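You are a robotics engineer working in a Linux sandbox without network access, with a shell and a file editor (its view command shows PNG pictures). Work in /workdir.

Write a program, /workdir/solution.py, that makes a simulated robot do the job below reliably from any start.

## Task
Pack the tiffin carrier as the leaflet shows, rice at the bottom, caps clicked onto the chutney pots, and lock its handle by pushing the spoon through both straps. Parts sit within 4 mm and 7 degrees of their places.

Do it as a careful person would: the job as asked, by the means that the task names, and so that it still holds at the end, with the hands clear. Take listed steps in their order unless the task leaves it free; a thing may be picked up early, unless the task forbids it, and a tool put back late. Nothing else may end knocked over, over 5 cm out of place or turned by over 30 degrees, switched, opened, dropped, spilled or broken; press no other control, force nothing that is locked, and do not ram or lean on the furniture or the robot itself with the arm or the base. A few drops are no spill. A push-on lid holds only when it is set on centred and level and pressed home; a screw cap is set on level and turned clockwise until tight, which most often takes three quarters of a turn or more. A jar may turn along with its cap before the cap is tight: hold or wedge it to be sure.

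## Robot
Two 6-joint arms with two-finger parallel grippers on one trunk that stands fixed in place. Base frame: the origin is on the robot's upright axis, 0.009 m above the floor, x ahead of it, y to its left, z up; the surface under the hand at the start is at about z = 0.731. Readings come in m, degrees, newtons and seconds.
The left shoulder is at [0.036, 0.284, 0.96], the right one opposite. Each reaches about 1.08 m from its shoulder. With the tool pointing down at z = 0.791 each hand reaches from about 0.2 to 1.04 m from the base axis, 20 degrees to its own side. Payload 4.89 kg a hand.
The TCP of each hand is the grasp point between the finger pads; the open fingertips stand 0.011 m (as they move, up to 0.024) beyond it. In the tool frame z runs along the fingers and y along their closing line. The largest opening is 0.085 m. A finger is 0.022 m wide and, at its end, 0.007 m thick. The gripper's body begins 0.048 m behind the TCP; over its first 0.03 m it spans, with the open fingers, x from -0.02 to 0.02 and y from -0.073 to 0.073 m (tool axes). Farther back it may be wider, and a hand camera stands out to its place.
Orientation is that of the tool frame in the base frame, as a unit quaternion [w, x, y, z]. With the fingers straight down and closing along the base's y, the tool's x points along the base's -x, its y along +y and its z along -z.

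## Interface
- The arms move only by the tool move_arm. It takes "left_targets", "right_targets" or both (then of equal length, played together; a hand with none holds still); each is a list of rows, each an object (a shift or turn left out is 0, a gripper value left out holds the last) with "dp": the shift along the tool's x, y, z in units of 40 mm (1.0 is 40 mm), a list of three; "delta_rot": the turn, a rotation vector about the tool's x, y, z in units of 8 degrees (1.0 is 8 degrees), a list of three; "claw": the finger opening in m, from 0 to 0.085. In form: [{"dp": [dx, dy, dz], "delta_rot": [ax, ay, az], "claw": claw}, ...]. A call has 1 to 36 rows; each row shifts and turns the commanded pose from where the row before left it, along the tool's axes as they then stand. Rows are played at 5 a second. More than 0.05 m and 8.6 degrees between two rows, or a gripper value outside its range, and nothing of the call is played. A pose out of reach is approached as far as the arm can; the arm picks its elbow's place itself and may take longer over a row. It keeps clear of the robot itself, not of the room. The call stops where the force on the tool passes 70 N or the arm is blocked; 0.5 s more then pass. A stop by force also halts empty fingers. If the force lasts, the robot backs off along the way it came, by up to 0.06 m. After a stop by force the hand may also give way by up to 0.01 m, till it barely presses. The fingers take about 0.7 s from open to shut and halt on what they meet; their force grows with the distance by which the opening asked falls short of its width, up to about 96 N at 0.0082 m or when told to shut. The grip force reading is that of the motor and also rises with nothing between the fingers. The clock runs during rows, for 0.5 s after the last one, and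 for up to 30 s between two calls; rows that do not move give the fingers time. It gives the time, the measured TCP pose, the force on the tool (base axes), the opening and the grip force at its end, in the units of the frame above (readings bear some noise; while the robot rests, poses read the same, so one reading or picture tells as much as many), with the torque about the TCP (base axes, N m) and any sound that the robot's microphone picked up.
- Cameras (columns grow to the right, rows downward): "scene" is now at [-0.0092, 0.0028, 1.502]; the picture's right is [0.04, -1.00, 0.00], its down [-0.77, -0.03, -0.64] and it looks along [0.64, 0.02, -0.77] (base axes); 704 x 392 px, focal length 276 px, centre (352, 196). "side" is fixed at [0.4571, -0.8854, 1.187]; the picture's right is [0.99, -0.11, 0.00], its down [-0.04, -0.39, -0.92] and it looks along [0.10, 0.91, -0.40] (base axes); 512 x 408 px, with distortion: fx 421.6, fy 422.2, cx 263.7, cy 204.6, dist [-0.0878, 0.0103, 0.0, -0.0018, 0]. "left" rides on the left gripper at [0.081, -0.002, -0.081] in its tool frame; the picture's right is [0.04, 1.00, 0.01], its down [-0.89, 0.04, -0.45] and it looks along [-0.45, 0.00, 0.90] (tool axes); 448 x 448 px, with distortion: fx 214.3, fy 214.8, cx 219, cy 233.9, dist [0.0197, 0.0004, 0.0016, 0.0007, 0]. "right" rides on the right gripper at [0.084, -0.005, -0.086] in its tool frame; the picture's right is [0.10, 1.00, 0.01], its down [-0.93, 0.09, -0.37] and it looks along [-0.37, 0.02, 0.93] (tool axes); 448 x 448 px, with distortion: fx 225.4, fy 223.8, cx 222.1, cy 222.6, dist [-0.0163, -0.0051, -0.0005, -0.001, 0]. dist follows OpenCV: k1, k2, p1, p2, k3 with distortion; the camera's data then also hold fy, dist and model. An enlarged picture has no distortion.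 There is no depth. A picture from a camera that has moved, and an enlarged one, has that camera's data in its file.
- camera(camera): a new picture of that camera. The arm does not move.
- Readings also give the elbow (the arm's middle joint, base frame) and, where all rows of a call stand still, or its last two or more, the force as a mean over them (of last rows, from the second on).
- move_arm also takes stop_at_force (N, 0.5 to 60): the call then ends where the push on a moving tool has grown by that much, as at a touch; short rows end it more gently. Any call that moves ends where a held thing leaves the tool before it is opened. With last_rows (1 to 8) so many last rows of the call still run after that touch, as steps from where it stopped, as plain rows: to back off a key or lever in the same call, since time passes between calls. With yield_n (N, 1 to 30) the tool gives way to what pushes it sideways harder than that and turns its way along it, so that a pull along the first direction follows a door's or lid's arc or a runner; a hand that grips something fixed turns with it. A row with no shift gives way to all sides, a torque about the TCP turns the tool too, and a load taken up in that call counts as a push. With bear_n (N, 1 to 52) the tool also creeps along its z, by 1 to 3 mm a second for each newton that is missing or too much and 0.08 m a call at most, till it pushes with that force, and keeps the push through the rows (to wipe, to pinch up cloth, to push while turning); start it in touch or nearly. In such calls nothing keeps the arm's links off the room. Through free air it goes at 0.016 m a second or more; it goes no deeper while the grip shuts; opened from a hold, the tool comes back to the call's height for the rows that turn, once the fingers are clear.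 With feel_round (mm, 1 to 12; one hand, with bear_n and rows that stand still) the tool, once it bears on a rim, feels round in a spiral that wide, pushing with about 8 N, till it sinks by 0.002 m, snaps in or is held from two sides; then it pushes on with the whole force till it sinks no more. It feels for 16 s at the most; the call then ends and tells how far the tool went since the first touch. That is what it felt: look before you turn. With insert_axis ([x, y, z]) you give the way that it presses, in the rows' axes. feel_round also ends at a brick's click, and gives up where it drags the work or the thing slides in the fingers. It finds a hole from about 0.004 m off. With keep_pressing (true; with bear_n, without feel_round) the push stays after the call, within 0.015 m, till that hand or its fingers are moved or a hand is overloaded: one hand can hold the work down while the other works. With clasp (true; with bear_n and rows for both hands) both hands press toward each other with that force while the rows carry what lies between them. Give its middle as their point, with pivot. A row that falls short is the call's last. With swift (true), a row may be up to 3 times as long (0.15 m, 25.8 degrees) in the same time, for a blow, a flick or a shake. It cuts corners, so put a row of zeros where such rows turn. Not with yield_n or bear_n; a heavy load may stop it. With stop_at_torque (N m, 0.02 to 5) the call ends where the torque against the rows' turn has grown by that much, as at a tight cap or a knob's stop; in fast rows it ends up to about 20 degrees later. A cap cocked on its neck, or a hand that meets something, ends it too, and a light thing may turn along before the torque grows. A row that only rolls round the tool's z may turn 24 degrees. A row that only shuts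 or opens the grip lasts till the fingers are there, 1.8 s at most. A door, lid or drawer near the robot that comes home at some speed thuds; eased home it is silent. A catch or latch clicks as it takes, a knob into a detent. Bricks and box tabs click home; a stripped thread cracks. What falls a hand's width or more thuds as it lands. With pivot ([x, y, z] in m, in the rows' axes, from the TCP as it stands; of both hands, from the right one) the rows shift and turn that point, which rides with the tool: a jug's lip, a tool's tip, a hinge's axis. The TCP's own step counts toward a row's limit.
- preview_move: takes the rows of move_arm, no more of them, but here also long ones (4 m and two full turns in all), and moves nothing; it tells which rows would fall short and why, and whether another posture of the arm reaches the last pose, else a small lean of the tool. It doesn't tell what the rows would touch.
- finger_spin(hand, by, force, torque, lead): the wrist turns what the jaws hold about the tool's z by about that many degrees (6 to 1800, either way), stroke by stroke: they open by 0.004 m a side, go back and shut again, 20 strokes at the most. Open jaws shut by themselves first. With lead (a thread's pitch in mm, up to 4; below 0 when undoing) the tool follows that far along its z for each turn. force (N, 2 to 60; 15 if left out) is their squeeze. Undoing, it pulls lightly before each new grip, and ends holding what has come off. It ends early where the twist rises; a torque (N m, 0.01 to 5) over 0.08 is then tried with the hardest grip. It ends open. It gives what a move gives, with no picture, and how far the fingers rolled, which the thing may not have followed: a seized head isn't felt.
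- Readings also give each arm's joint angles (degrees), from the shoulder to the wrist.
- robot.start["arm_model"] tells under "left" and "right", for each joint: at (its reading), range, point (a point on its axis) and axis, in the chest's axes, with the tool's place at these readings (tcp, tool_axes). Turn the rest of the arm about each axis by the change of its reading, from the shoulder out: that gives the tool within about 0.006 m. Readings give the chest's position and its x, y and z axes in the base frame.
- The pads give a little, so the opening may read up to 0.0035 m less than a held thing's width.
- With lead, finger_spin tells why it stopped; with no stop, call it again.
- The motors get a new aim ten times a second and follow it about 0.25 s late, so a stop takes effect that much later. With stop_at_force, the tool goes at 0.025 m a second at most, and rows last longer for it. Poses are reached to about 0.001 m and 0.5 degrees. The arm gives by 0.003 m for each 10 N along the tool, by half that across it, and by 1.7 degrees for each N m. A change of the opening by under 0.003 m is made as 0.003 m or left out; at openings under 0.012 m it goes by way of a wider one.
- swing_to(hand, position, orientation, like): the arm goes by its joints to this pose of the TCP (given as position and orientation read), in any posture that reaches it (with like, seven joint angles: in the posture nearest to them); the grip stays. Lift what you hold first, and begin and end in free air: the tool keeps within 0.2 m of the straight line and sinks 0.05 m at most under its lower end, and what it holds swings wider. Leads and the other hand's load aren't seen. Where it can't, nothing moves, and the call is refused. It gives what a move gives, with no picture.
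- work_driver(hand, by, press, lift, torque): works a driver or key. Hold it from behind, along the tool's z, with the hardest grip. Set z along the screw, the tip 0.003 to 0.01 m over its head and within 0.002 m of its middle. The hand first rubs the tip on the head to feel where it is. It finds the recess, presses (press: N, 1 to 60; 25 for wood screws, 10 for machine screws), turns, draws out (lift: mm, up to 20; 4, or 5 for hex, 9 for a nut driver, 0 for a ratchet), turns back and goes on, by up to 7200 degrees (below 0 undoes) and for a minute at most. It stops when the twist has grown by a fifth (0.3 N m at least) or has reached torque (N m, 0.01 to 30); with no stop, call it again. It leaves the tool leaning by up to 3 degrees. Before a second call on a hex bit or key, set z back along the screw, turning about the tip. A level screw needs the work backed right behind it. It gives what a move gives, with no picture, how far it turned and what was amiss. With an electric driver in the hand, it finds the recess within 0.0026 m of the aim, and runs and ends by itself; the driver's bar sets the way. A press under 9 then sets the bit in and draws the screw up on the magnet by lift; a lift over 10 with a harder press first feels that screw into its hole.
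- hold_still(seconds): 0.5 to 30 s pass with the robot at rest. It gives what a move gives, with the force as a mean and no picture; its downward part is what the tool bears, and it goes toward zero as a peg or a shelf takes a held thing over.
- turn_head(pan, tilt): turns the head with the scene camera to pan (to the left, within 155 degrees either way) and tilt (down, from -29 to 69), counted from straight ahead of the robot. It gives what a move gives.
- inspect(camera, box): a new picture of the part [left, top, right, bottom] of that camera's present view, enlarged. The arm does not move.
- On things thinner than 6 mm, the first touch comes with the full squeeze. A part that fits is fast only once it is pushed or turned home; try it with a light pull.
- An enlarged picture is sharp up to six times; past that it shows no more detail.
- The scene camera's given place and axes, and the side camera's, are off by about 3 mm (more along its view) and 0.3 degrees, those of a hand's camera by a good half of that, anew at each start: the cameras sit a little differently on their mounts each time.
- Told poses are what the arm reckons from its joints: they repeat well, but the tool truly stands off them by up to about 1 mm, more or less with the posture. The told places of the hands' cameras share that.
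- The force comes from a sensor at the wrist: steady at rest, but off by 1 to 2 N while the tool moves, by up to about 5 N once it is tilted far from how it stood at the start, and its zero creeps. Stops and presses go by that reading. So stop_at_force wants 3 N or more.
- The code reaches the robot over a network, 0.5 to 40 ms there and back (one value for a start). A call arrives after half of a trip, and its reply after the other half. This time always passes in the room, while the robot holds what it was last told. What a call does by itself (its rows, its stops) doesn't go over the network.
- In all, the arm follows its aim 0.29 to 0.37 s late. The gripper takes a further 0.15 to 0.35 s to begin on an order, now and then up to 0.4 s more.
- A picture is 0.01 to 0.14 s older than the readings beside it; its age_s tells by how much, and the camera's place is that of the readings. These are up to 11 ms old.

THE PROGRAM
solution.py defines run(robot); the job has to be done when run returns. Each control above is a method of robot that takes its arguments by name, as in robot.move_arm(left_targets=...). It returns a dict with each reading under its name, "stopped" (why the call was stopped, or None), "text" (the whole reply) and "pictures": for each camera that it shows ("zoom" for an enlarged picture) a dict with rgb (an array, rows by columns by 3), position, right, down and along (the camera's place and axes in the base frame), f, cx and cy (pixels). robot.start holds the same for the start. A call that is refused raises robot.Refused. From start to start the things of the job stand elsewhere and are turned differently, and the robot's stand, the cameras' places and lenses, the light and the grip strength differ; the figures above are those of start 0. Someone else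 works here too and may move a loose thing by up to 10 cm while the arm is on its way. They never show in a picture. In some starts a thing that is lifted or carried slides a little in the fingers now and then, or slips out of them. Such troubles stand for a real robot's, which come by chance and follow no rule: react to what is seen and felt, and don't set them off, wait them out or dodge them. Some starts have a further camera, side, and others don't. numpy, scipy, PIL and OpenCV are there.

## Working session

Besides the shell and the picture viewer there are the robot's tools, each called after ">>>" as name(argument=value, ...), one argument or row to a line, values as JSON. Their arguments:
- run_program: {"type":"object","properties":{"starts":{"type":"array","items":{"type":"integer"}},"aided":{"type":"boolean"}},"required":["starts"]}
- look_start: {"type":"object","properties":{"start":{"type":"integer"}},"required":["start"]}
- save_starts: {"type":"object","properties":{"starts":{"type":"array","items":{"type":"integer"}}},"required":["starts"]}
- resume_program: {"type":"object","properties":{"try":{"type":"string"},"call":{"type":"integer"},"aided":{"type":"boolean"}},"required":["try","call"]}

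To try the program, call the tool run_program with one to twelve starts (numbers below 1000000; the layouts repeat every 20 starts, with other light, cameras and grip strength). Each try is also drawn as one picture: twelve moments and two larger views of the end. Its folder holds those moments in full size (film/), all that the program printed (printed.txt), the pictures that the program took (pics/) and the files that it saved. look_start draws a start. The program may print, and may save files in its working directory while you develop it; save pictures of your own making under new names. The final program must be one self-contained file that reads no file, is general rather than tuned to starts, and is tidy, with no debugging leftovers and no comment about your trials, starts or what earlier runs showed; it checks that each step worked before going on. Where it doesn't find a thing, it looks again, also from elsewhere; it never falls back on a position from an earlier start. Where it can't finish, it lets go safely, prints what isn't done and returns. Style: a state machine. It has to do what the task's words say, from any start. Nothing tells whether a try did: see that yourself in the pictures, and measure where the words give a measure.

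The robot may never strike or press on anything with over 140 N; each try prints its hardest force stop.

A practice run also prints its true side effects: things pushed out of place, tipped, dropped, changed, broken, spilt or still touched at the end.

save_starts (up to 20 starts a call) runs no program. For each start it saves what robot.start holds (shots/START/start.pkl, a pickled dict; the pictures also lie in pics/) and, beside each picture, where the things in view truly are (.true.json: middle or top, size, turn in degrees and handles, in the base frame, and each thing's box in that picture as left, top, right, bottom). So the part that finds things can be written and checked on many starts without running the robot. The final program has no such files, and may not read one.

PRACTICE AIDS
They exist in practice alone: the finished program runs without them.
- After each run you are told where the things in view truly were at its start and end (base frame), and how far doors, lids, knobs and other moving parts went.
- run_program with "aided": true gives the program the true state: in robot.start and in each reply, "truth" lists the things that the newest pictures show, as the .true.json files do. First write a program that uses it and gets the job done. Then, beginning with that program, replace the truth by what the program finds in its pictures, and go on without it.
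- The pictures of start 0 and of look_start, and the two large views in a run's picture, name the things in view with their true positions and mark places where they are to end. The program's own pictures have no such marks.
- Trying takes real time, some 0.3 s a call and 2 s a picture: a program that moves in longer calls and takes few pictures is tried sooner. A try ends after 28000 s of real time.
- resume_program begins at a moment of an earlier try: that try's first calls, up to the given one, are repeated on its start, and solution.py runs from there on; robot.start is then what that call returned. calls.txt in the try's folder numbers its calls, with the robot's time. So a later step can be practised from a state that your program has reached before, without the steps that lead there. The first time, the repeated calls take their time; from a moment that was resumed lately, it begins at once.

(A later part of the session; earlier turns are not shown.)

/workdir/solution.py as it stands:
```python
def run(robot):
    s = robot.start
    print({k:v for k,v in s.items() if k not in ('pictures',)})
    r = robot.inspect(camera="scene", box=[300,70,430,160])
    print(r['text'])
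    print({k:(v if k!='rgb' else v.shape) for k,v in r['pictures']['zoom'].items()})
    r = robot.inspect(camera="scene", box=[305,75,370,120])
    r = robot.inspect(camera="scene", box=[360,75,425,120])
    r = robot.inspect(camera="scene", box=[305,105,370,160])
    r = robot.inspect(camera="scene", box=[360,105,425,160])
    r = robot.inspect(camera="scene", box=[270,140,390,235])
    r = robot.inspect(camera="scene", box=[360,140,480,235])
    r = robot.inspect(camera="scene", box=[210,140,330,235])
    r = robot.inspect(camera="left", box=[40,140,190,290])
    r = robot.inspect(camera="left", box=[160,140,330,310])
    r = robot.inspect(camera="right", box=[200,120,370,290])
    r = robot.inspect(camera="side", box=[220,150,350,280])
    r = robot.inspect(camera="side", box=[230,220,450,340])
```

View /workdir/tmp/a.png

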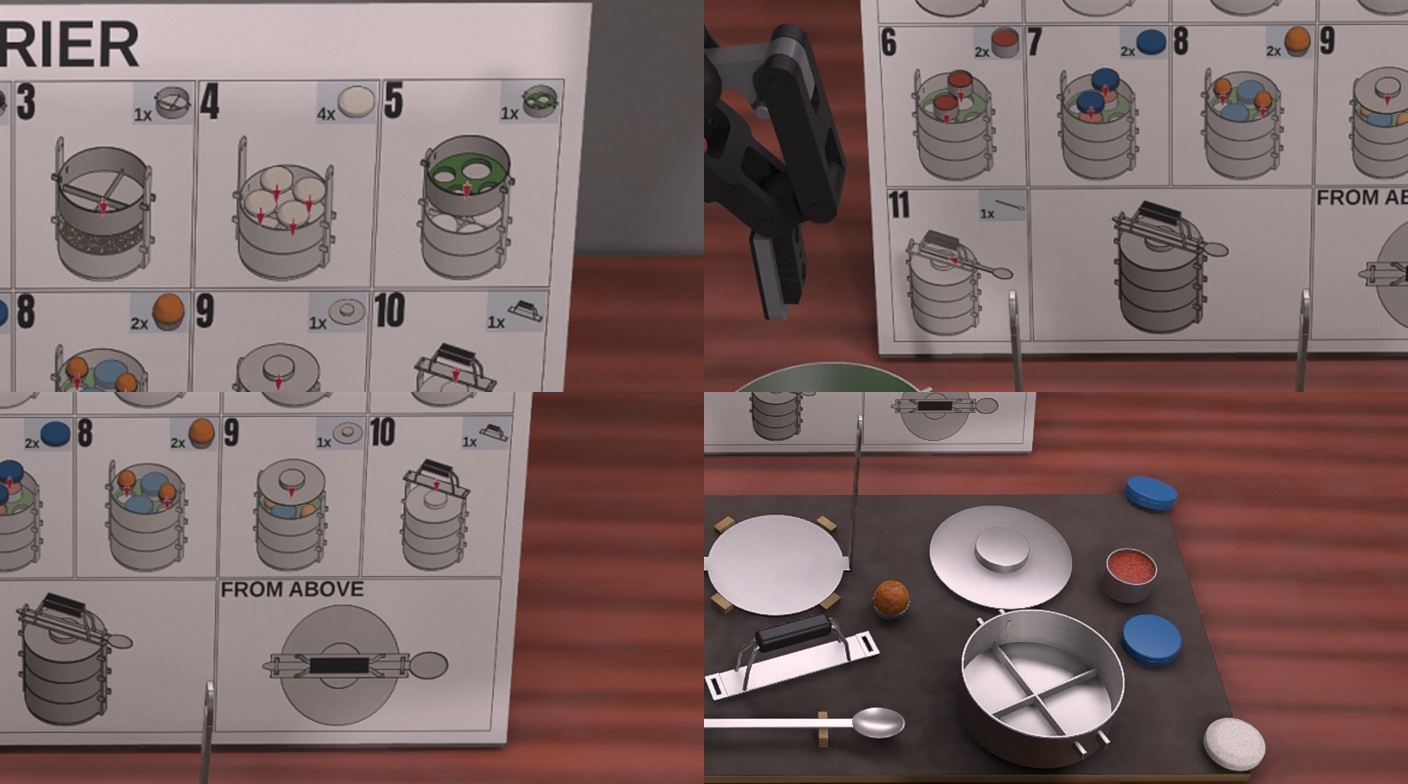

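View /workdir/tmp/b.png

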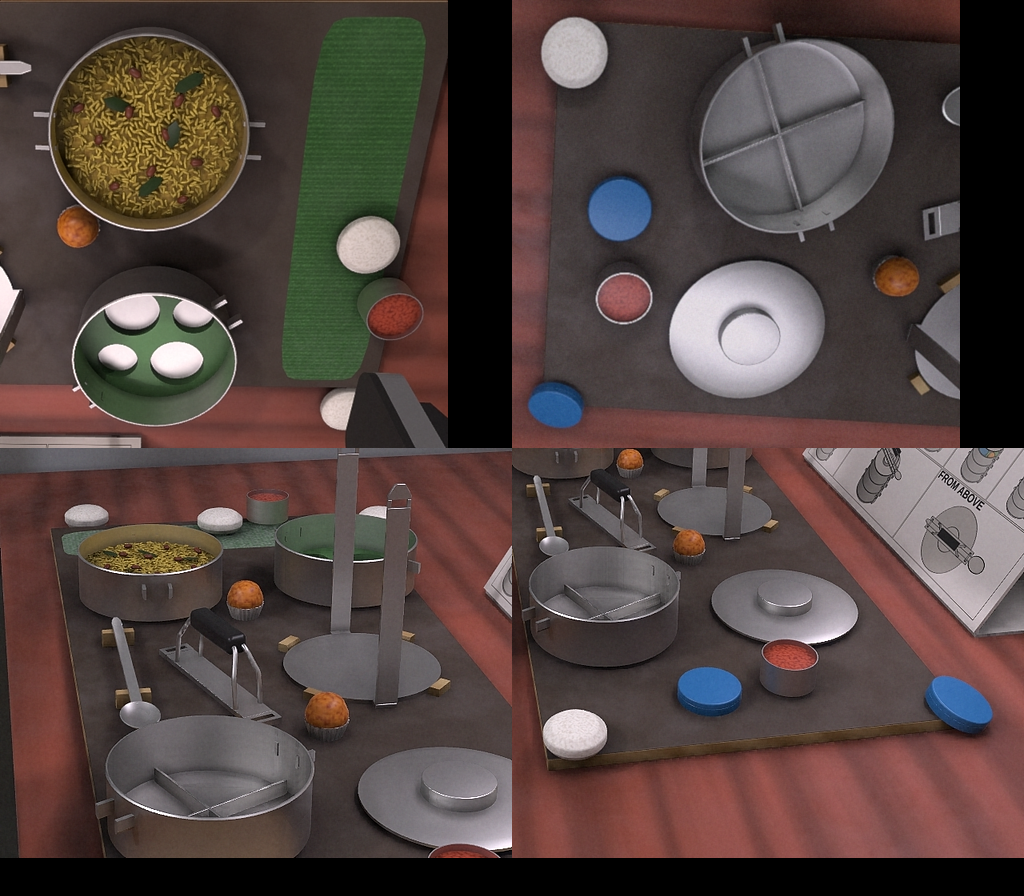

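View /workdir/tmp/c.png

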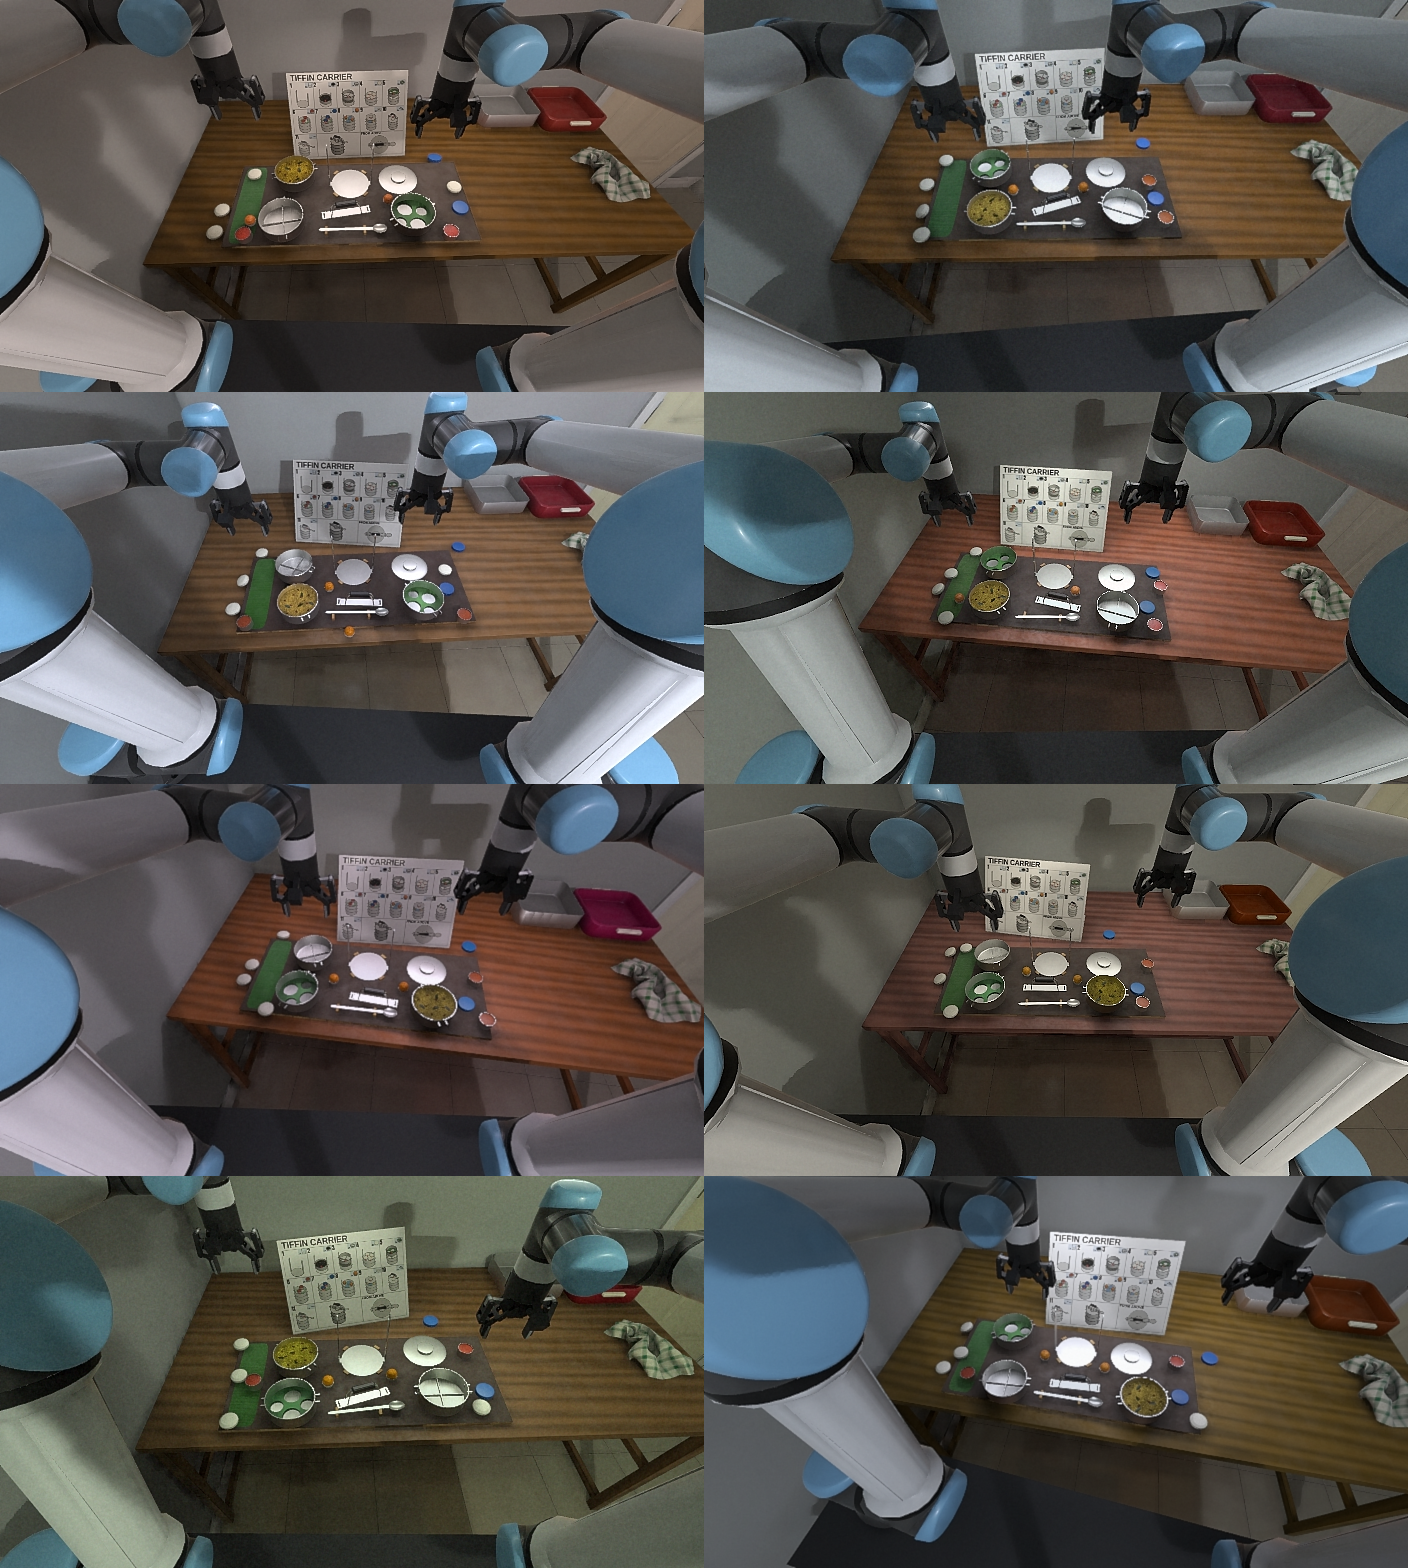

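```bash
cd /workdir; cat > tools/tab.py <<'EOF'
import json,glob,pickle,sys,collections
D=collections.defaultdict(list)
for s in range(10):
    seen={}
    for f in glob.glob(f'shots/{s}/pics/*.true.json'):
        for t in json.load(open(f))['things']:
            seen[(t['name'],tuple(t['centre']))]=t
    for t in seen.values(): D[t['name']].append((s,t))
    st=pickle.load(open(f'shots/{s}/start.pkl','rb'))
    print(s,len(seen),st['left_position'],st['right_position'],st['head pan, tilt'],st['chest position'],{k:(v['rgb'].shape[:2],v['f']) for k,v in st['pictures'].items()}, st['pictures']['scene']['position'])
for n,L in D.items():
    print(n, set(tuple(t['size']) for s,t in L))
    print('  '+'; '.join(f"{s}:{t['centre']} {int(t['yaw'])}"+(f" T{t['tilt']}" if t.get('tilt') else '') for s,t in L).replace(', ',','))
EOF
python3 tools/tab.py
```

```text
0 16 [0.5227, 0.204, 1.0615] [0.5833, -0.3307, 1.0958] [2.1, 50.1] [0.0002, 0.0, 0.9599] {'scene': ((392, 704), 276.4), 'right': ((448, 448), 225.4), 'left': ((448, 448), 214.3), 'side': ((408, 512), 421.6)} [-0.0092  0.0028  1.502 ]
1 16 [0.5482, 0.2818, 1.0976] [0.524, -0.1985, 1.0689] [0.9, 51.7] [-0.0, 0.0001, 0.96] {'scene': ((392, 704), 279.7), 'right': ((448, 448), 222.3), 'left': ((448, 448), 245.6), 'side': ((408, 512), 403.8)} [-1.0600e-02  1.2000e-03  1.4999e+00]
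2 16 [0.5283, 0.1874, 1.0342] [0.5336, -0.1723, 1.0319] [-4.2, 52.8] [0.0, 0.0001, 0.9598] {'scene': ((392, 704), 304.8), 'right': ((448, 448), 239.1), 'left': ((448, 448), 254.7), 'side': ((408, 512), 453.1)} [-0.0119 -0.0054  1.4984]
3 16 [0.5583, 0.3155, 1.0057] [0.6066, -0.1515, 1.0193] [2.5, 52.0] [-0.0, 0.0002, 0.9601] {'scene': ((392, 704), 271.0), 'right': ((448, 448), 215.9), 'left': ((448, 448), 231.6), 'side': ((408, 512), 412.7)} [-0.011   0.0033  1.4994]
4 16 [0.6775, 0.2963, 1.0102] [0.5643, -0.2229, 1.1001] [-0.5, 49.3] [-0.0, 0.0, 0.9599] {'scene': ((392, 704), 280.5), 'right': ((448, 448), 224.9), 'left': ((448, 448), 199.0), 'side': ((408, 512), 525.4)} [-8.4000e-03 -6.0000e-04  1.5031e+00]
5 16 [0.5463, 0.1253, 1.063] [0.5243, -0.2781, 1.0962] [1.7, 51.4] [-0.0, -0.0001, 0.9601] {'scene': ((392, 704), 287.1), 'right': ((448, 448), 229.1), 'left': ((448, 448), 241.2), 'side': ((408, 512), 483.1)} [-0.0104  0.0023  1.5002]
6 16 [0.5214, 0.2038, 1.0853] [0.6357, -0.2708, 1.0825] [0.5, 49.5] [0.0001, -0.0001, 0.9601] {'scene': ((392, 704), 267.2), 'right': ((448, 448), 205.5), 'left': ((448, 448), 218.3), 'side': ((408, 512), 515.0)} [-8.5000e-03  7.0000e-04  1.5029e+00]
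7 16 [0.6765, 0.2808, 1.0765] [0.5206, -0.3343, 1.0153] [0.2, 49.7] [0.0, 0.0, 0.9601] {'scene': ((392, 704), 321.4), 'right': ((448, 448), 225.3), 'left': ((448, 448), 211.9), 'side': ((408, 512), 437.7)} [-8.7000e-03  2.0000e-04  1.5026e+00]
8 16 [0.5621, 0.2446, 1.0099] [0.5681, -0.2616, 1.0749] [14.7, 53.9] [-0.0, 0.0, 0.9599] {'scene': ((392, 704), 290.7), 'right': ((448, 448), 193.0), 'left': ((448, 448), 250.6), 'side': ((408, 512), 483.8)} [-0.0152  0.0186  1.4969]
9 16 [0.5193, 0.2125, 1.1022] [0.5424, -0.2675, 1.0536] [-1.7, 46.3] [0.0001, -0.0001, 0.9601] {'scene': ((392, 704), 322.9), 'right': ((448, 448), 230.8), 'left': ((448, 448), 196.7), 'side': ((408, 512), 412.5)} [-0.0057 -0.0024  1.5072]
lemon rice tin {(0.15, 0.128, 0.047), (0.151, 0.129, 0.047), (0.148, 0.126, 0.046), (0.158, 0.135, 0.05), (0.148, 0.127, 0.047), (0.152, 0.13, 0.048), (0.153, 0.131, 0.048), (0.155, 0.132, 0.049)}
  0:[0.543,0.198,0.765] 90; 1:[0.649,0.208,0.783] -71; 2:[0.495,0.153,0.768] 82; 3:[0.48,0.201,0.774] -151; 4:[0.57,0.215,0.777] -141; 5:[0.478,-0.23,0.771] -167; 6:[0.552,-0.161,0.781] 86; 7:[0.668,0.177,0.772] 48; 8:[0.457,-0.111,0.78] 111; 9:[0.668,0.2,0.776] -122
quartered tiffin tin {(0.15, 0.128, 0.047), (0.151, 0.129, 0.047), (0.148, 0.126, 0.046), (0.158, 0.135, 0.05), (0.148, 0.127, 0.047), (0.152, 0.13, 0.048), (0.153, 0.131, 0.048), (0.155, 0.132, 0.049)}
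  0:[0.547,-0.185,0.765] 28; 1:[0.457,0.22,0.783] -168; 2:[0.475,-0.233,0.768] 64; 3:[0.641,0.242,0.774] -109; 4:[0.521,-0.196,0.777] -20; 5:[0.69,0.156,0.771] -160; 6:[0.733,0.249,0.781] -160; 7:[0.538,-0.248,0.772] -88; 8:[0.419,0.287,0.78] -82; 9:[0.61,-0.234,0.776] 163
green lined tiffin tin {(0.15, 0.128, 0.047), (0.151, 0.129, 0.047), (0.148, 0.126, 0.046), (0.158, 0.135, 0.05), (0.148, 0.127, 0.047), (0.152, 0.13, 0.048), (0.153, 0.131, 0.048), (0.155, 0.132, 0.049)}
  0:[0.72,0.209,0.765] 128; 1:[0.485,-0.179,0.783] 122; 2:[0.668,0.16,0.768] 144; 3:[0.511,-0.198,0.774] 35; 4:[0.747,0.207,0.777] -19; 5:[0.521,0.187,0.771] 151; 6:[0.558,0.243,0.781] -35; 7:[0.5,0.172,0.772] 95; 8:[0.621,0.332,0.78] 129; 9:[0.831,0.16,0.776] -172
small idli {(0.047, 0.047, 0.022), (0.048, 0.048, 0.022), (0.046, 0.046, 0.021), (0.046, 0.046, 0.022), (0.049, 0.049, 0.023)}
  0:[0.508,-0.338,0.753] -135; 0:[0.495,0.426,0.742] -145; 0:[0.628,0.367,0.753] -174; 0:[0.798,0.386,0.742] 47; 1:[0.61,-0.339,0.77] -23; 1:[0.507,0.431,0.758] -25; 1:[0.424,0.428,0.758] 84; 1:[0.656,0.356,0.77] -153; 2:[0.442,0.345,0.756] -31; 2:[0.527,0.361,0.75] -15 T29; 2:[0.635,0.369,0.745] -146; 2:[0.727,0.318,0.756] 69; 3:[0.659,-0.3,0.761] 7; 3:[0.467,0.422,0.749] 99; 3:[0.584,0.422,0.754] 77 T24; 3:[0.727,0.39,0.749] 34; 4:[0.509,0.352,0.764] 118; 4:[0.636,0.412,0.757] 74 T24; 4:[0.705,0.381,0.764] -6; 4:[0.821,0.31,0.764] -93; 5:[0.46,0.279,0.758] -97; 5:[0.581,0.383,0.747] -89; 5:[0.65,0.372,0.747] 112; 5:[0.803,0.289,0.75] -110 T19; 6:[0.63,0.431,0.759] 143 T18; 6:[0.483,0.35,0.768] -149; 6:[0.787,0.368,0.768] -2; 6:[0.771,0.43,0.759] 106 T19; 7:[0.742,0.369,0.758] 52; 7:[0.607,0.345,0.758] -39; 7:[0.45,0.336,0.758] -90; 7:[0.496,-0.352,0.758] 84; 8:[0.437,0.509,0.756] -81; 8:[0.5,0.474,0.767] -115; 8:[0.616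,0.509,0.76] -34 T21; 8:[0.436,-0.269,0.767] -30; 9:[0.639,0.365,0.762] 137; 9:[0.798,0.281,0.762] 35; 9:[0.751,0.346,0.762] 59; 9:[0.578,-0.34,0.762] -49
chutney pot {(0.045, 0.045, 0.028), (0.044, 0.044, 0.027), (0.043, 0.043, 0.027), (0.046, 0.046, 0.029), (0.044, 0.044, 0.028)}
  0:[0.68,0.393,0.756] 78; 0:[0.681,-0.281,0.756] -163; 1:[0.426,-0.288,0.773] 44; 1:[0.406,0.328,0.773] -51; 2:[0.439,-0.348,0.759] 17; 2:[0.579,-0.336,0.759] -58; 3:[0.461,-0.324,0.764] 85; 3:[0.406,0.358,0.764] 147; 4:[0.466,-0.305,0.767] -5; 4:[0.626,-0.362,0.767] 163; 5:[0.434,-0.382,0.761] 151; 5:[0.593,-0.386,0.761] 23; 6:[0.516,-0.282,0.771] 149; 6:[0.695,-0.337,0.771] 130; 7:[0.579,0.293,0.761] 8; 7:[0.708,-0.352,0.761] 81; 8:[0.422,0.41,0.77] 77; 8:[0.625,-0.204,0.77] -133; 9:[0.88,0.331,0.765] 35; 9:[0.731,-0.396,0.765] -110
laddu {(0.033, 0.033, 0.033), (0.034, 0.034, 0.033), (0.032, 0.032, 0.032), (0.033, 0.033, 0.032), (0.035, 0.035, 0.034)}
  0:[0.62,0.148,0.758] 24; 0:[0.646,-0.071,0.758] -7; 1:[0.459,0.322,0.775] 148; 1:[0.55,-0.11,0.775] 137; 2:[0.58,0.091,0.761] 0; 2:[0.573,-0.129,0.761] -75; 3:[0.56,0.111,0.766] 169; 3:[0.397,0.034,0.755] -111; 4:[0.584,0.323,0.769] 13; 4:[0.614,-0.069,0.769] -96; 5:[0.582,0.078,0.763] -25; 5:[0.554,-0.15,0.763] -151; 6:[0.659,0.115,0.773] -91; 6:[0.621,-0.072,0.773] -172; 7:[0.584,0.076,0.764] -22; 7:[0.61,-0.113,0.764] 94; 8:[0.554,0.204,0.772] -47; 8:[0.552,0.009,0.772] -86; 9:[0.716,0.071,0.768] -99; 9:[0.707,-0.125,0.768] -119
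tiffin lid {(0.126, 0.126, 0.018), (0.135, 0.135, 0.019), (0.13, 0.13, 0.018), (0.131, 0.131, 0.018), (0.127, 0.127, 0.018), (0.132, 0.132, 0.019), (0.129, 0.129, 0.018), (0.128, 0.128, 0.018)}
  0:[0.711,-0.173,0.751] -32; 1:[0.648,-0.151,0.768] -67; 2:[0.642,-0.212,0.754] -21; 3:[0.673,-0.174,0.759] 82; 4:[0.687,-0.224,0.762] -166; 5:[0.639,-0.237,0.756] -1; 6:[0.711,-0.177,0.766] 114; 7:[0.721,-0.229,0.756] -24; 8:[0.621,-0.068,0.765] -53; 9:[0.802,-0.258,0.76] 147
tiffin carrier handle {(0.151, 0.028, 0.057), (0.149, 0.027, 0.056), (0.147, 0.027, 0.055), (0.151, 0.028, 0.056), (0.157, 0.029, 0.059), (0.154, 0.028, 0.057)}
  0:[0.578,0.012,0.77] -68; 1:[0.503,0.027,0.787] 101; 2:[0.517,-0.04,0.772] 105; 3:[0.508,0.005,0.778] -89; 4:[0.566,-0.007,0.781] 74; 5:[0.509,-0.052,0.775] 80; 6:[0.591,0.045,0.785] 90; 7:[0.534,-0.027,0.776] 109; 8:[0.471,0.087,0.784] -83; 9:[0.668,0.032,0.78] -75
long locking spoon {(0.198, 0.029, 0.006), (0.201, 0.029, 0.006), (0.204, 0.03, 0.006), (0.207, 0.03, 0.006), (0.203, 0.03, 0.006), (0.211, 0.031, 0.006)}
  0:[0.511,0.021,0.755] -88; 1:[0.434,0.004,0.772] -87; 2:[0.45,-0.019,0.758] -93; 3:[0.462,0.012,0.763] -87; 4:[0.506,0.026,0.767] -91; 5:[0.464,-0.021,0.761] -96; 6:[0.516,0.028,0.77] -88; 7:[0.487,-0.035,0.761] -82; 8:[0.418,0.096,0.77] -86; 9:[0.601,-0.023,0.765] -94
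blue pot cap {(0.05, 0.05, 0.012), (0.052, 0.052, 0.012), (0.049, 0.049, 0.011), (0.05, 0.05, 0.011), (0.051, 0.051, 0.012)}
  0:[0.616,-0.292,0.748] 21; 0:[0.802,-0.325,0.744] -16 T20; 1:[0.526,-0.343,0.764] 69; 1:[0.761,-0.3,0.759] 166 T15; 2:[0.52,-0.345,0.751] 137; 2:[0.774,-0.371,0.739] -42; 3:[0.574,-0.293,0.756] 33; 3:[0.797,-0.379,0.744] -91; 4:[0.547,-0.303,0.759] -21; 4:[0.706,-0.359,0.759] -122; 5:[0.5,-0.341,0.753] -93; 5:[0.766,-0.412,0.741] -167; 6:[0.589,-0.282,0.763] 75; 6:[0.896,-0.221,0.751] 75; 7:[0.556,-0.379,0.753] 20; 7:[0.876,-0.273,0.741] 13; 8:[0.505,-0.22,0.762] -160; 8:[0.69,-0.317,0.751] -21; 9:[0.643,-0.39,0.757] 178; 9:[0.926,-0.359,0.745] 169
```

```bash
cd /workdir; mkdir -p src exp; cat > exp/lib0.py <<'EOF'
import time, pickle
import numpy as np
import cv2
from scipy.spatial.transform import Rotation as Rot

def quat2R(q): return Rot.from_quat([q[1],q[2],q[3],q[0]]).as_matrix()
def Rz(d): return Rot.from_euler('z',d,degrees=True).as_matrix()
def Ry(d): return Rot.from_euler('y',d,degrees=True).as_matrix()
def Rx(d): return Rot.from_euler('x',d,degrees=True).as_matrix()
DOWN=np.diag([-1.,1,-1])
def down(yaw): return Rz(yaw)@DOWN
np.set_printoptions(precision=4,suppress=True,linewidth=200)
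LOG=[]
class H:
    def __init__(s,robot,name,st):
        s.robot,s.name,s.st=robot,name,st
    @property
    def r(s): return s.st['r']
    @property
    def p(s): return np.array(s.r[s.name+'_position'])
    @property
    def R(s): return quat2R(s.r[s.name+'_orientation'])
    def rows(s,p,R,p0,R0,v=0.04,w=8,claw=None):
        rv=Rot.from_matrix(R0.T@R).as_rotvec(degrees=True)
        n=max(1,int(np.ceil(max(np.linalg.norm(p-p0)/v,np.linalg.norm(rv)/w))))
        out=[];Rc=R0
        for i in range(n):
            row={'dp':list(map(float,Rc.T@(p-p0)/n/0.04)),'delta_rot':list(map(float,rv/n/8))}
            if claw is not None: row['claw']=claw
            out.append(row); Rc=Rc@Rot.from_rotvec(rv/n,degrees=True).as_matrix()
        return out
    def call(s,rows,**kw):
        t=time.time()
        r=s.robot.move_arm(**{s.name+'_targets':rows},**kw); s.st['r']=r
        s.dt=time.time()-t
        return r
    def go(s,p=None,R=None,v=0.04,w=8,claw=None,**kw):
        p=s.p if p is None else np.array(p,float); R=s.R if R is None else R
        rows=s.rows(p,R,s.p,s.R,v,w,claw)
        for i in range(0,len(rows),36):
            r=s.call(rows[i:i+36],**kw)
            if r['stopped']: break
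        s.show('go err %s %.2f'%(np.round((s.p-p)*1000,1),Rot.from_matrix(R.T@s.R).magnitude()*57.3))
        return r
    def claw(s,c,n=1):
        r=s.call([{'claw':float(c)}]*n); s.show('claw %.4f'%c); return r
    def show(s,tag):
        r=s.r;n=s.name
        extra=[l for l in r['text'].split('\n') if not l.startswith(('time_s','left_','right_','chest','head pan'))]
        print(f"[{r['time_s']:.1f}] {n[0]} {tag} p={r[n+'_position']} F={r[n+'_force']} T={r[n+'_torque']} w={r[n+'_gripper_width']} g={r[n+'_grip_force']} {r['stopped'] or ''} {extra or ''}")
    def pic(s,tag,cam=None):
        cam=cam or s.name
        r=s.robot.camera(camera=cam); P=r['pictures'][cam]
        LOG.append(dict(tag=tag,pic=P,hand=s.name,cam=cam,p=s.p,R=s.R,truth=r.get('truth'),w=s.r[s.name+'_gripper_width'])); return r
    def zoom(s,tag,pt,rad,cam=None):
        cam=cam or s.name
        P=s.robot.start['pictures'][cam] if cam in s.robot.start['pictures'] else None
        if 'cam'+cam not in s.st:
            r=s.robot.camera(camera=cam); P=r['pictures'][cam]
            A=np.array([P['right'],P['down'],P['along']]).T
            if cam in('left','right'):
                Rh=quat2R(s.r[cam+'_orientation']); ph=np.array(s.r[cam+'_position'])
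            else: Rh=np.eye(3);ph=np.zeros(3)
            s.st['cam'+cam]=(Rh.T@A,Rh.T@(P['position']-ph),P['f'],P['cx'],P['cy'],P['rgb'].shape)
        A,t,f,cx,cy,shape=s.st['cam'+cam]
        if cam in('left','right'):
            Rh=quat2R(s.r[cam+'_orientation']); ph=np.array(s.r[cam+'_position']); A=Rh@A; t=Rh@t+ph
        q=A.T@(np.array(pt)-t); u=f*q[0]/q[2]+cx; v=f*q[1]/q[2]+cy; h=max(f*rad/q[2],shape[0]/12)
        h=min(h,shape[0]/2)
        u=np.clip(u,h,shape[1]-h); v=np.clip(v,h,shape[0]-h)
        r=s.robot.inspect(camera=cam,box=[int(round(x)) for x in (u-h,v-h,u+h,v+h)])
        LOG.append(dict(tag=tag,pic=r['pictures']['zoom'],hand=s.name,cam=cam,p=s.p,R=s.R,truth=r.get('truth'),w=s.r[s.name+'_gripper_width'])); return r
def setup(robot):
    st={'r':robot.start}
    return H(robot,'left',st),H(robot,'right',st)
def save():
    pickle.dump(LOG,open('log.pkl','wb'))
def tr(r,name):
    return [t for t in r.get('truth',[]) if name in t['name']]
def run(robot):
    try: main(robot,*setup(robot))
    finally: save()
EOF
cat > exp/e1.py <<'EOF'
def main(robot,L,R):
    t=time.time()
    r=R.go([0.60,-0.17,0.96],down(90)); print(list(r.keys()), list(r['pictures']), R.dt); print(r['text'])
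    t=time.time(); r=R.pic('a'); print(time.time()-t, r['text'], list(r.keys()))
    t=time.time(); r=R.zoom('a',[0.70,0.01,0.85],0.12); print(time.time()-t, r['text'], list(r.keys()))
    R.go([0.70,-0.17,0.95],down(90))
    R.pic('b')
    R.zoom('b_lid',[0.711,-0.173,0.751],0.08)
    R.zoom('b_pot',[0.681,-0.281,0.756],0.035)
    R.zoom('b_cap',[0.616,-0.292,0.748],0.035)
    R.zoom('b_strap',[0.70,-0.058,0.91],0.04)
    R.go([0.70,-0.15,0.88],down(90)@Ry(-50))
    R.pic('c')
    R.zoom('c_strap',[0.70,-0.058,0.91],0.03)
    R.zoom('c_strap2',[0.70,0.078,0.91],0.03)
    R.zoom('c_base',[0.70,0.01,0.745],0.09)
    R.zoom('c_laddu',[0.646,-0.071,0.758],0.03)
    R.zoom('c_handle',[0.578,0.012,0.77],0.08)
    R.go([0.60,-0.185,0.88],down(0))
    R.pic('d')
    R.zoom('d_quart',[0.547,-0.185,0.77],0.09)
    R.zoom('d_idli',[0.508,-0.338,0.753],0.035)
    R.zoom('d_lid',[0.711,-0.173,0.751],0.08)
    R.go([0.59,0.01,0.86],down(0))
    R.pic('e')
    R.zoom('e_handle',[0.578,0.012,0.76],0.09)
    R.zoom('e_spoon',[0.511,0.021,0.755],0.11)
    R.zoom('e_spoon_tip',[0.511,0.11,0.755],0.03)
    R.zoom('e_spoon_bowl',[0.511,-0.05,0.755],0.04)
    for c in (0.06,0.047,0.03,0.012,0.0):
        R.claw(c); R.pic('claw%g'%c)
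    R.claw(0.085)
    R.go([0.55,-0.3,1.0],down(0))
    L.go([0.79,0.209,0.87],down(0))
    L.pic('f')
    L.zoom('f_green',[0.72,0.209,0.77],0.09)
    L.go([0.62,0.2,0.87],down(0))
    L.pic('g')
    L.zoom('g_rice',[0.543,0.198,0.77],0.09)
    L.zoom('g_green',[0.72,0.209,0.77],0.09)
    L.zoom('g_side',L.p+[0,0,0.05],0.15,cam='side')
    L.zoom('g_scene',L.p+[0,0,0.05],0.15,cam='scene')
EOF
cat exp/lib0.py exp/e1.py > solution.py
```

```text
(no output)
```

>>> run_program(
  starts=[0],
  aided=true,
)

```text
start 0: the program ran to its end; ended at 28 s after 52 calls; force stops 0; side effects: none; picture: runs/003_start0/film.png
truly, at the start (base frame, m): lemon rice tin middle [0.543, 0.198, 0.765], turned 90.0 degrees; quartered tiffin tin middle [0.547, -0.185, 0.765], turned 28.0 degrees; green lined tiffin tin middle [0.72, 0.209, 0.765], turned 128.0 degrees; small idli middle [0.508, -0.338, 0.753], turned -135.0 degrees; small idli middle [0.495, 0.426, 0.742], turned -145.0 degrees; small idli middle [0.628, 0.367, 0.753], turned -174.0 degrees; small idli middle [0.798, 0.386, 0.742], turned 47.0 degrees; chutney pot middle [0.68, 0.393, 0.756], turned 78.0 degrees; laddu middle [0.62, 0.148, 0.758], turned 24.0 degrees; chutney pot middle [0.681, -0.281, 0.756], turned -163.0 degrees; laddu middle [0.646, -0.071, 0.758], turned -7.0 degrees; tiffin lid middle [0.711, -0.173, 0.751], turned -32.0 degrees; tiffin carrier handle middle [0.578, 0.012, 0.77], turned -68.0 degrees; long locking spoon middle [0.511, 0.021, 0.755], turned -88.0 degrees; blue pot cap middle [0.616, -0.292, 0.748], turned 21.0 degrees; blue pot cap middle [0.802, -0.325, 0.744], turned -16.0 degrees
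truly, at the end (base frame, m): lemon rice tin middle [0.543, 0.198, 0.765], turned 90.0 degrees; quartered tiffin tin middle [0.547, -0.185, 0.765], turned 28.0 degrees; green lined tiffin tin middle [0.72, 0.209, 0.765], turned 128.0 degrees; small idli middle [0.508, -0.338, 0.753], turned -135.0 degrees; small idli middle [0.495, 0.426, 0.742], turned -145.0 degrees; small idli middle [0.628, 0.367, 0.753], turned -174.0 degrees; small idli middle [0.798, 0.386, 0.742], turned 47.0 degrees; chutney pot middle [0.68, 0.393, 0.756], turned 78.0 degrees; laddu middle [0.62, 0.148, 0.758], turned 24.0 degrees; chutney pot middle [0.681, -0.281, 0.756], turned -163.0 degrees; laddu middle [0.646, -0.071, 0.758], turned -7.0 degrees; tiffin lid middle [0.711, -0.173, 0.751], turned -32.0 degrees; tiffin carrier handle middle [0.578, 0.012, 0.77], turned -68.0 degrees; long locking spoon middle [0.511, 0.021, 0.755], turned -88.0 degrees; blue pot cap middle [0.616, -0.292, 0.748], turned 21.0 degrees; blue pot cap middle [0.802, -0.325, 0.744], turned -16.0 degrees
times; it has an f, cx and cy of its own ['stopped', 'text', '2.15 times; it has an f, cx and cy of its own', 'truth', 'pictures']
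[4.4] r go err [ 0.5 -0.5 -0.1] 0.11 p=[0.7005, -0.1705, 0.9499] F=[-0.6, 0.6, 0.4] T=[-0.07, -0.1, -0.03] w=0.0853 g=0.1  ["right joints allow a turn about the tool's z of: [250.0, -90.0]"]
[6.5] r go err [-0.8  0.8  1.1] 0.26 p=[0.6992, -0.1492, 0.8811] F=[-2.7, -0.1, 1.3] T=[0.03, -0.3, -0.23] w=0.0853 g=0.1  ["right joints allow a turn about the tool's z of: [270.0, -70.0]"]
[9.9] r go err [-0.5  0.1 -0.4] 0.32 p=[0.5995, -0.1849, 0.8796] F=[0.4, 0.6, 0.5] T=[-0.09, 0.02, -0.03] w=0.0853 g=0.0  ["right joints allow a turn about the tool's z of: [160.0, -180.0]"]
[12.5] r go err [ 0.7 -0.8 -0.4] 0.20 p=[0.5907, 0.0092, 0.8596] F=[0.0, -0.8, 0.2] T=[0.13, -0.01, -0.04] w=0.0853 g=0.1  ["right joints allow a turn about the tool's z of: [140.0, -200.0]"]
[14.9] r claw 0.0600 p=[0.5909, 0.0099, 0.8594] F=[0.0, -0.9, 0.5] T=[0.13, -0.04, -0.02] w=0.0603 g=0.3  ["right joints allow a turn about the tool's z of: [140.0, -200.0]"]
[16.1] r claw 0.0470 p=[0.5909, 0.01, 0.8594] F=[-0.3, -0.8, 0.5] T=[0.13, -0.07, -0.02] w=0.0473 g=0.1  ["right joints allow a turn about the tool's z of: [140.0, -200.0]"]
[17.4] r claw 0.0300 p=[0.5909, 0.01, 0.8594] F=[-0.3, -0.8, 0.3] T=[0.11, -0.07, -0.02] w=0.0299 g=0.1  ["right joints allow a turn about the tool's z of: [140.0, -200.0]"]
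[18.6] r claw 0.0120 p=[0.5909, 0.01, 0.8594] F=[0.0, -0.6, 0.4] T=[0.1, -0.03, -0.01] w=0.0125 g=0.4  ["right joints allow a turn about the tool's z of: [140.0, -200.0]"]
[19.9] r claw 0.0000 p=[0.5909, 0.01, 0.8594] F=[0.1, -0.8, 0.5] T=[0.11, -0.02, 0.0] w=0.0 g=69.0  ["right joints allow a turn about the tool's z of: [140.0, -200.0]"]
[21.8] r claw 0.0850 p=[0.5909, 0.01, 0.8594] F=[-0.2, -1.0, 0.6] T=[0.15, -0.06, -0.02] w=0.0853 g=0.2  ["right joints allow a turn about the tool's z of: [140.0, -200.0]"]
[24.2] r go err [ 0.4 -0.7  0.5] 0.26 p=[0.5504, -0.3007, 1.0005] F=[-0.4, 0.2, 0.2] T=[-0.01, -0.06, -0.03] w=0.0853 g=0.1  ["right joints allow a turn about the tool's z of: [170.0, -170.0]"]
[26.6] l go err [0.1 0.2 0. ] 0.16 p=[0.7901, 0.2092, 0.87] F=[0.1, -0.2, 0.1] T=[0.03, 0.0, -0.01] w=0.0853 g=0.2  ["left joints allow a turn about the tool's z of: [180.0, -170.0]"]
[28.3] l go err [-0.5  0.  -0.1] 0.26 p=[0.6195, 0.2, 0.8699] F=[0.5, 0.3, -0.3] T=[-0.04, 0.05, -0.01] w=0.0853 g=0.1  ["left joints allow a turn about the tool's z of: [180.0, -160.0]"]
```

```bash
cd /workdir; ls runs/003_start0 runs/003_start0/pics | head -30; head -30 runs/003_start0/printed.txt | cut -c1-700; head -12 runs/003_start0/calls.txt | cut -c1-200
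cat > tools/sheet.py <<'EOF'
import sys,pickle,numpy as np,cv2,fnmatch
run=sys.argv[1]; cols=int(sys.argv[2]); pats=sys.argv[3:]
L=pickle.load(open(run+'/log.pkl','rb'))
ims=[]
for p in pats:
  for e in L:
    if fnmatch.fnmatch(e['tag'],p):
        im=np.ascontiguousarray(e['pic']['rgb'][...,::-1]); cv2.putText(im,e['tag'],(3,14),0,0.5,(0,255,255),1); ims.append(im)
w=max(i.shape[1] for i in ims);h=max(i.shape[0] for i in ims)
M=np.zeros((h*((len(ims)+cols-1)//cols),w*cols,3),np.uint8)
for k,i in enumerate(ims): M[(k//cols)*h:(k//cols)*h+i.shape[0],(k%cols)*w:(k%cols)*w+i.shape[1]]=i
cv2.imwrite('tmp/a.png',M)
EOF
python3 tools/sheet.py runs/003_start0 3 'b*' 'c' 'c_*'
```

```text
runs/003_start0:
calls.txt
film
film.png
log.pkl
pics
printed.txt
solution.py

runs/003_start0/pics:
000_left.json
000_left.png
000_right.json
000_right.png
000_scene.json
000_scene.png
000_side.json
000_side.png
002_right.json
002_right.png
003_right.json
003_right.png
004_zoom.json
004_zoom.png
006_right.json
006_right.png
007_zoom.json
007_zoom.png
008_zoom.json
008_zoom.png
[3.0] r go err [-0.2 -0.1  0.1] 0.20 p=[0.5998, -0.1701, 0.9601] F=[-0.6, 0.0, 1.4] T=[-0.01, -0.08, 0.0] w=0.0853 g=0.1  ["right joints allow a turn about the tool's z of: [250.0, -90.0]"]
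['stopped', 'text', 'time_s', 'left_position', 'left_orientation', 'left_force', 'left_torque', 'left_gripper_width', 'left_grip_force', 'left_joint angles', 'left_elbow', 'right_position', 'right_orientation', 'right_force', 'right_torque', 'right_gripper_width', 'right_grip_force', 'right_joint angles', 'right_elbow', "right joints allow a turn about the tool's z of", 'chest position', 'chest axes', 'head pan, tilt', 'truth', 'pictures'] [] 1.350309133529663
time_s: 3.0
left_position: [0.5226, 0.204, 1.0616]
left_orientation: [0.0, -0.001, 1.0, 0.0]
left_force: [0.2, 0.0, 0.0]
left_torque: [0.0, 0.03, -0.01]
left_gripper_width: 0.0853
left_grip_force: 0.2
left_joint angles: [9.8, 1.2, 0.0, 100.7, 102.0, 90.0, 9.9]
left_elbow: [0.0681, 0.412, 1.385]
right_position: [0.5998, -0.1701, 0.9601]
right_orientation: [0.0, 0.708, -0.706, 0.001]
right_force: [-0.6, 0.0, 1.4]
right_torque: [-0.01, -0.08, 0.0]
right_gripper_width: 0.0853
right_grip_force: 0.1
right_joint angles: [11.9, 16.9, 0.0, 97.9, 114.9, 90.1, -78.2]
right_elbow: [0.1801, -0.388, 1.3669]
right joints allow a turn about the tool's z of: [250.0, -90.0]
chest position: [0.0001, 0.0, 0.9599]
chest axes: [[1.0, 0.0001, 0.0001], [-0.0001, 1.0, 0.0], [-0.0001, 0.0, 1.0]]
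head pan, tilt: [2.1, 50.1]
0.4086616039276123 taken ['stopped', 'text', 'taken', 'truth', 'pictures']
0.6088087558746338 2.15 times; it has an f, cx and cy of its own ['stopped', 'text', '2.15 times; it has an f, cx and cy of its own', 'truth', 'pictures']
[4.4] r go err [ 0.5 -0.5 -0.1] 0.11 p=[0.7005, -0.1705, 0.9499] F=[-0.6, 0.6, 0.4] T=[-0.07, -0.1, -0.03] w=0.0853 g=0.1  ["right joints allow a turn about the tool's z of: [250.0, -90.0]"]
[6.5] r go err [-0.8  0.8  1.1] 0.26 p=[0.6992, -0.1492, 0.8811] F=[-2.7, -0.1, 1.3] T=[0.03, -0.3, -0.23] w=0.0853 g=0.1  ["right joints allow a turn about the tool's z of: [270.0, -70.0]"]
[9.9] r go err [-0.5  0.1 -0.4] 0.32 p=[0.5995, -0.1849, 0.8796] F=[0.4, 0.6, 0.5] T=[-0.09, 0.02, -0.03] w=0.0853 g=0.0  ["right joints allow a turn about the tool's z of: [160.0, -180.0]"]
[12.5] r go err [ 0.7 -0.8 -0.4] 0.20 p=[0.5907, 0.0092, 0.8596] F=[0.0, -0.8, 0.2] T=[0.13, -0.01, -0.04] w=0.0853 g=0.1  ["right joints allow a turn about the tool's z of: [140.0, -200.0]"]
[14.9] r claw 0.0600 p=[0.5909, 0.0099, 0.8594] F=[0.0, -0.9, 0.5] T=[0.13, -0.04, -0.02] w=0.0603 g=0.3  ["right joints allow a turn about the tool's z of: [140.0, -200.0]"]
1 3.0 s move_arm
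2 3.1 s camera
3 3.1 s camera
4 3.1 s inspect
5 4.4 s move_arm
6 4.4 s camera
7 4.4 s inspect
8 4.4 s inspect
9 4.5 s inspect
10 4.5 s inspect
11 6.5 s move_arm
12 6.5 s camera
```

View /workdir/tmp/a.png

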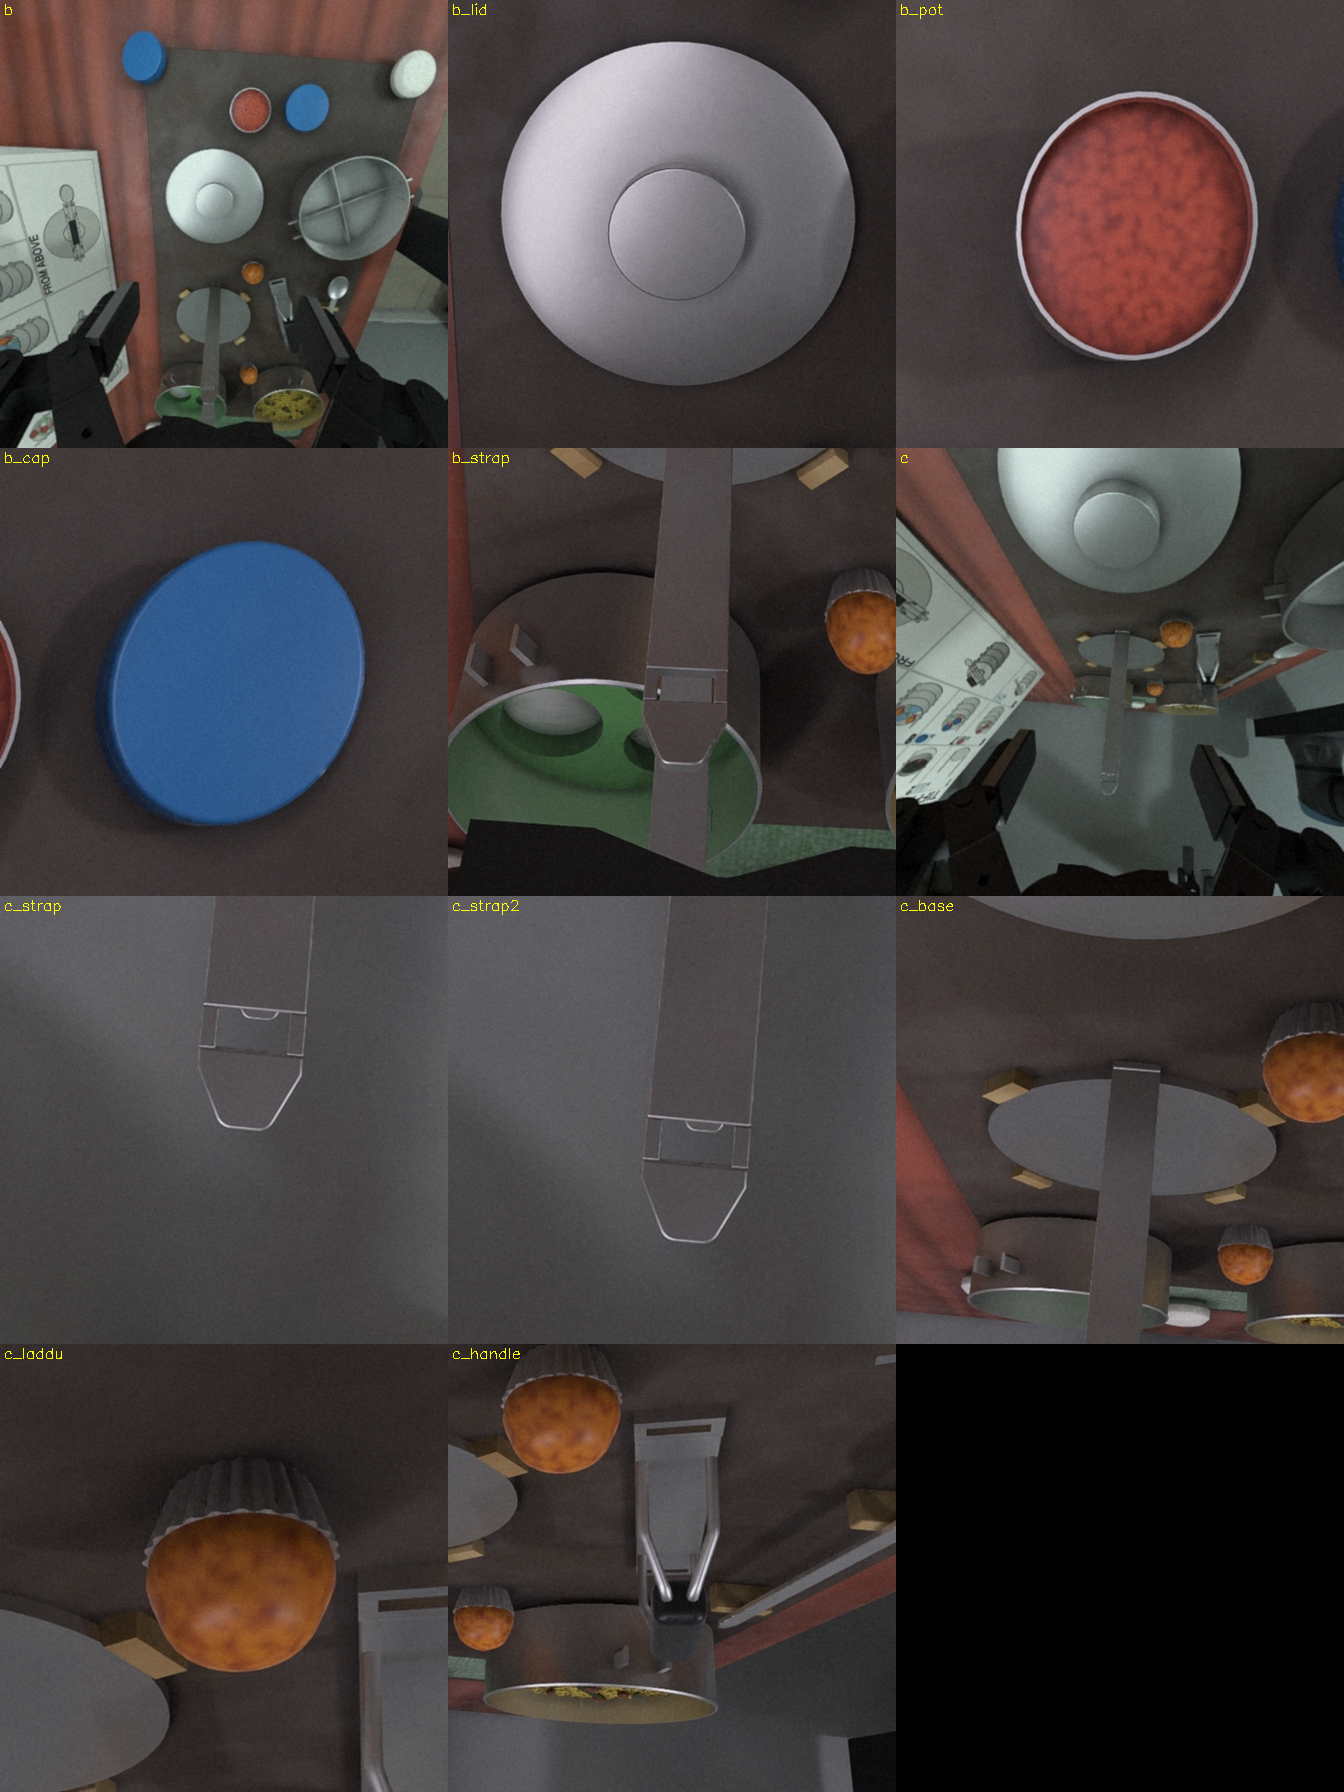

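```bash
cd /workdir; python3 tools/sheet.py runs/003_start0 4 'd_*' 'e_*' 'claw0.047' claw0 'f_*' 'g_rice' g_green
```

```text
(no output)
```

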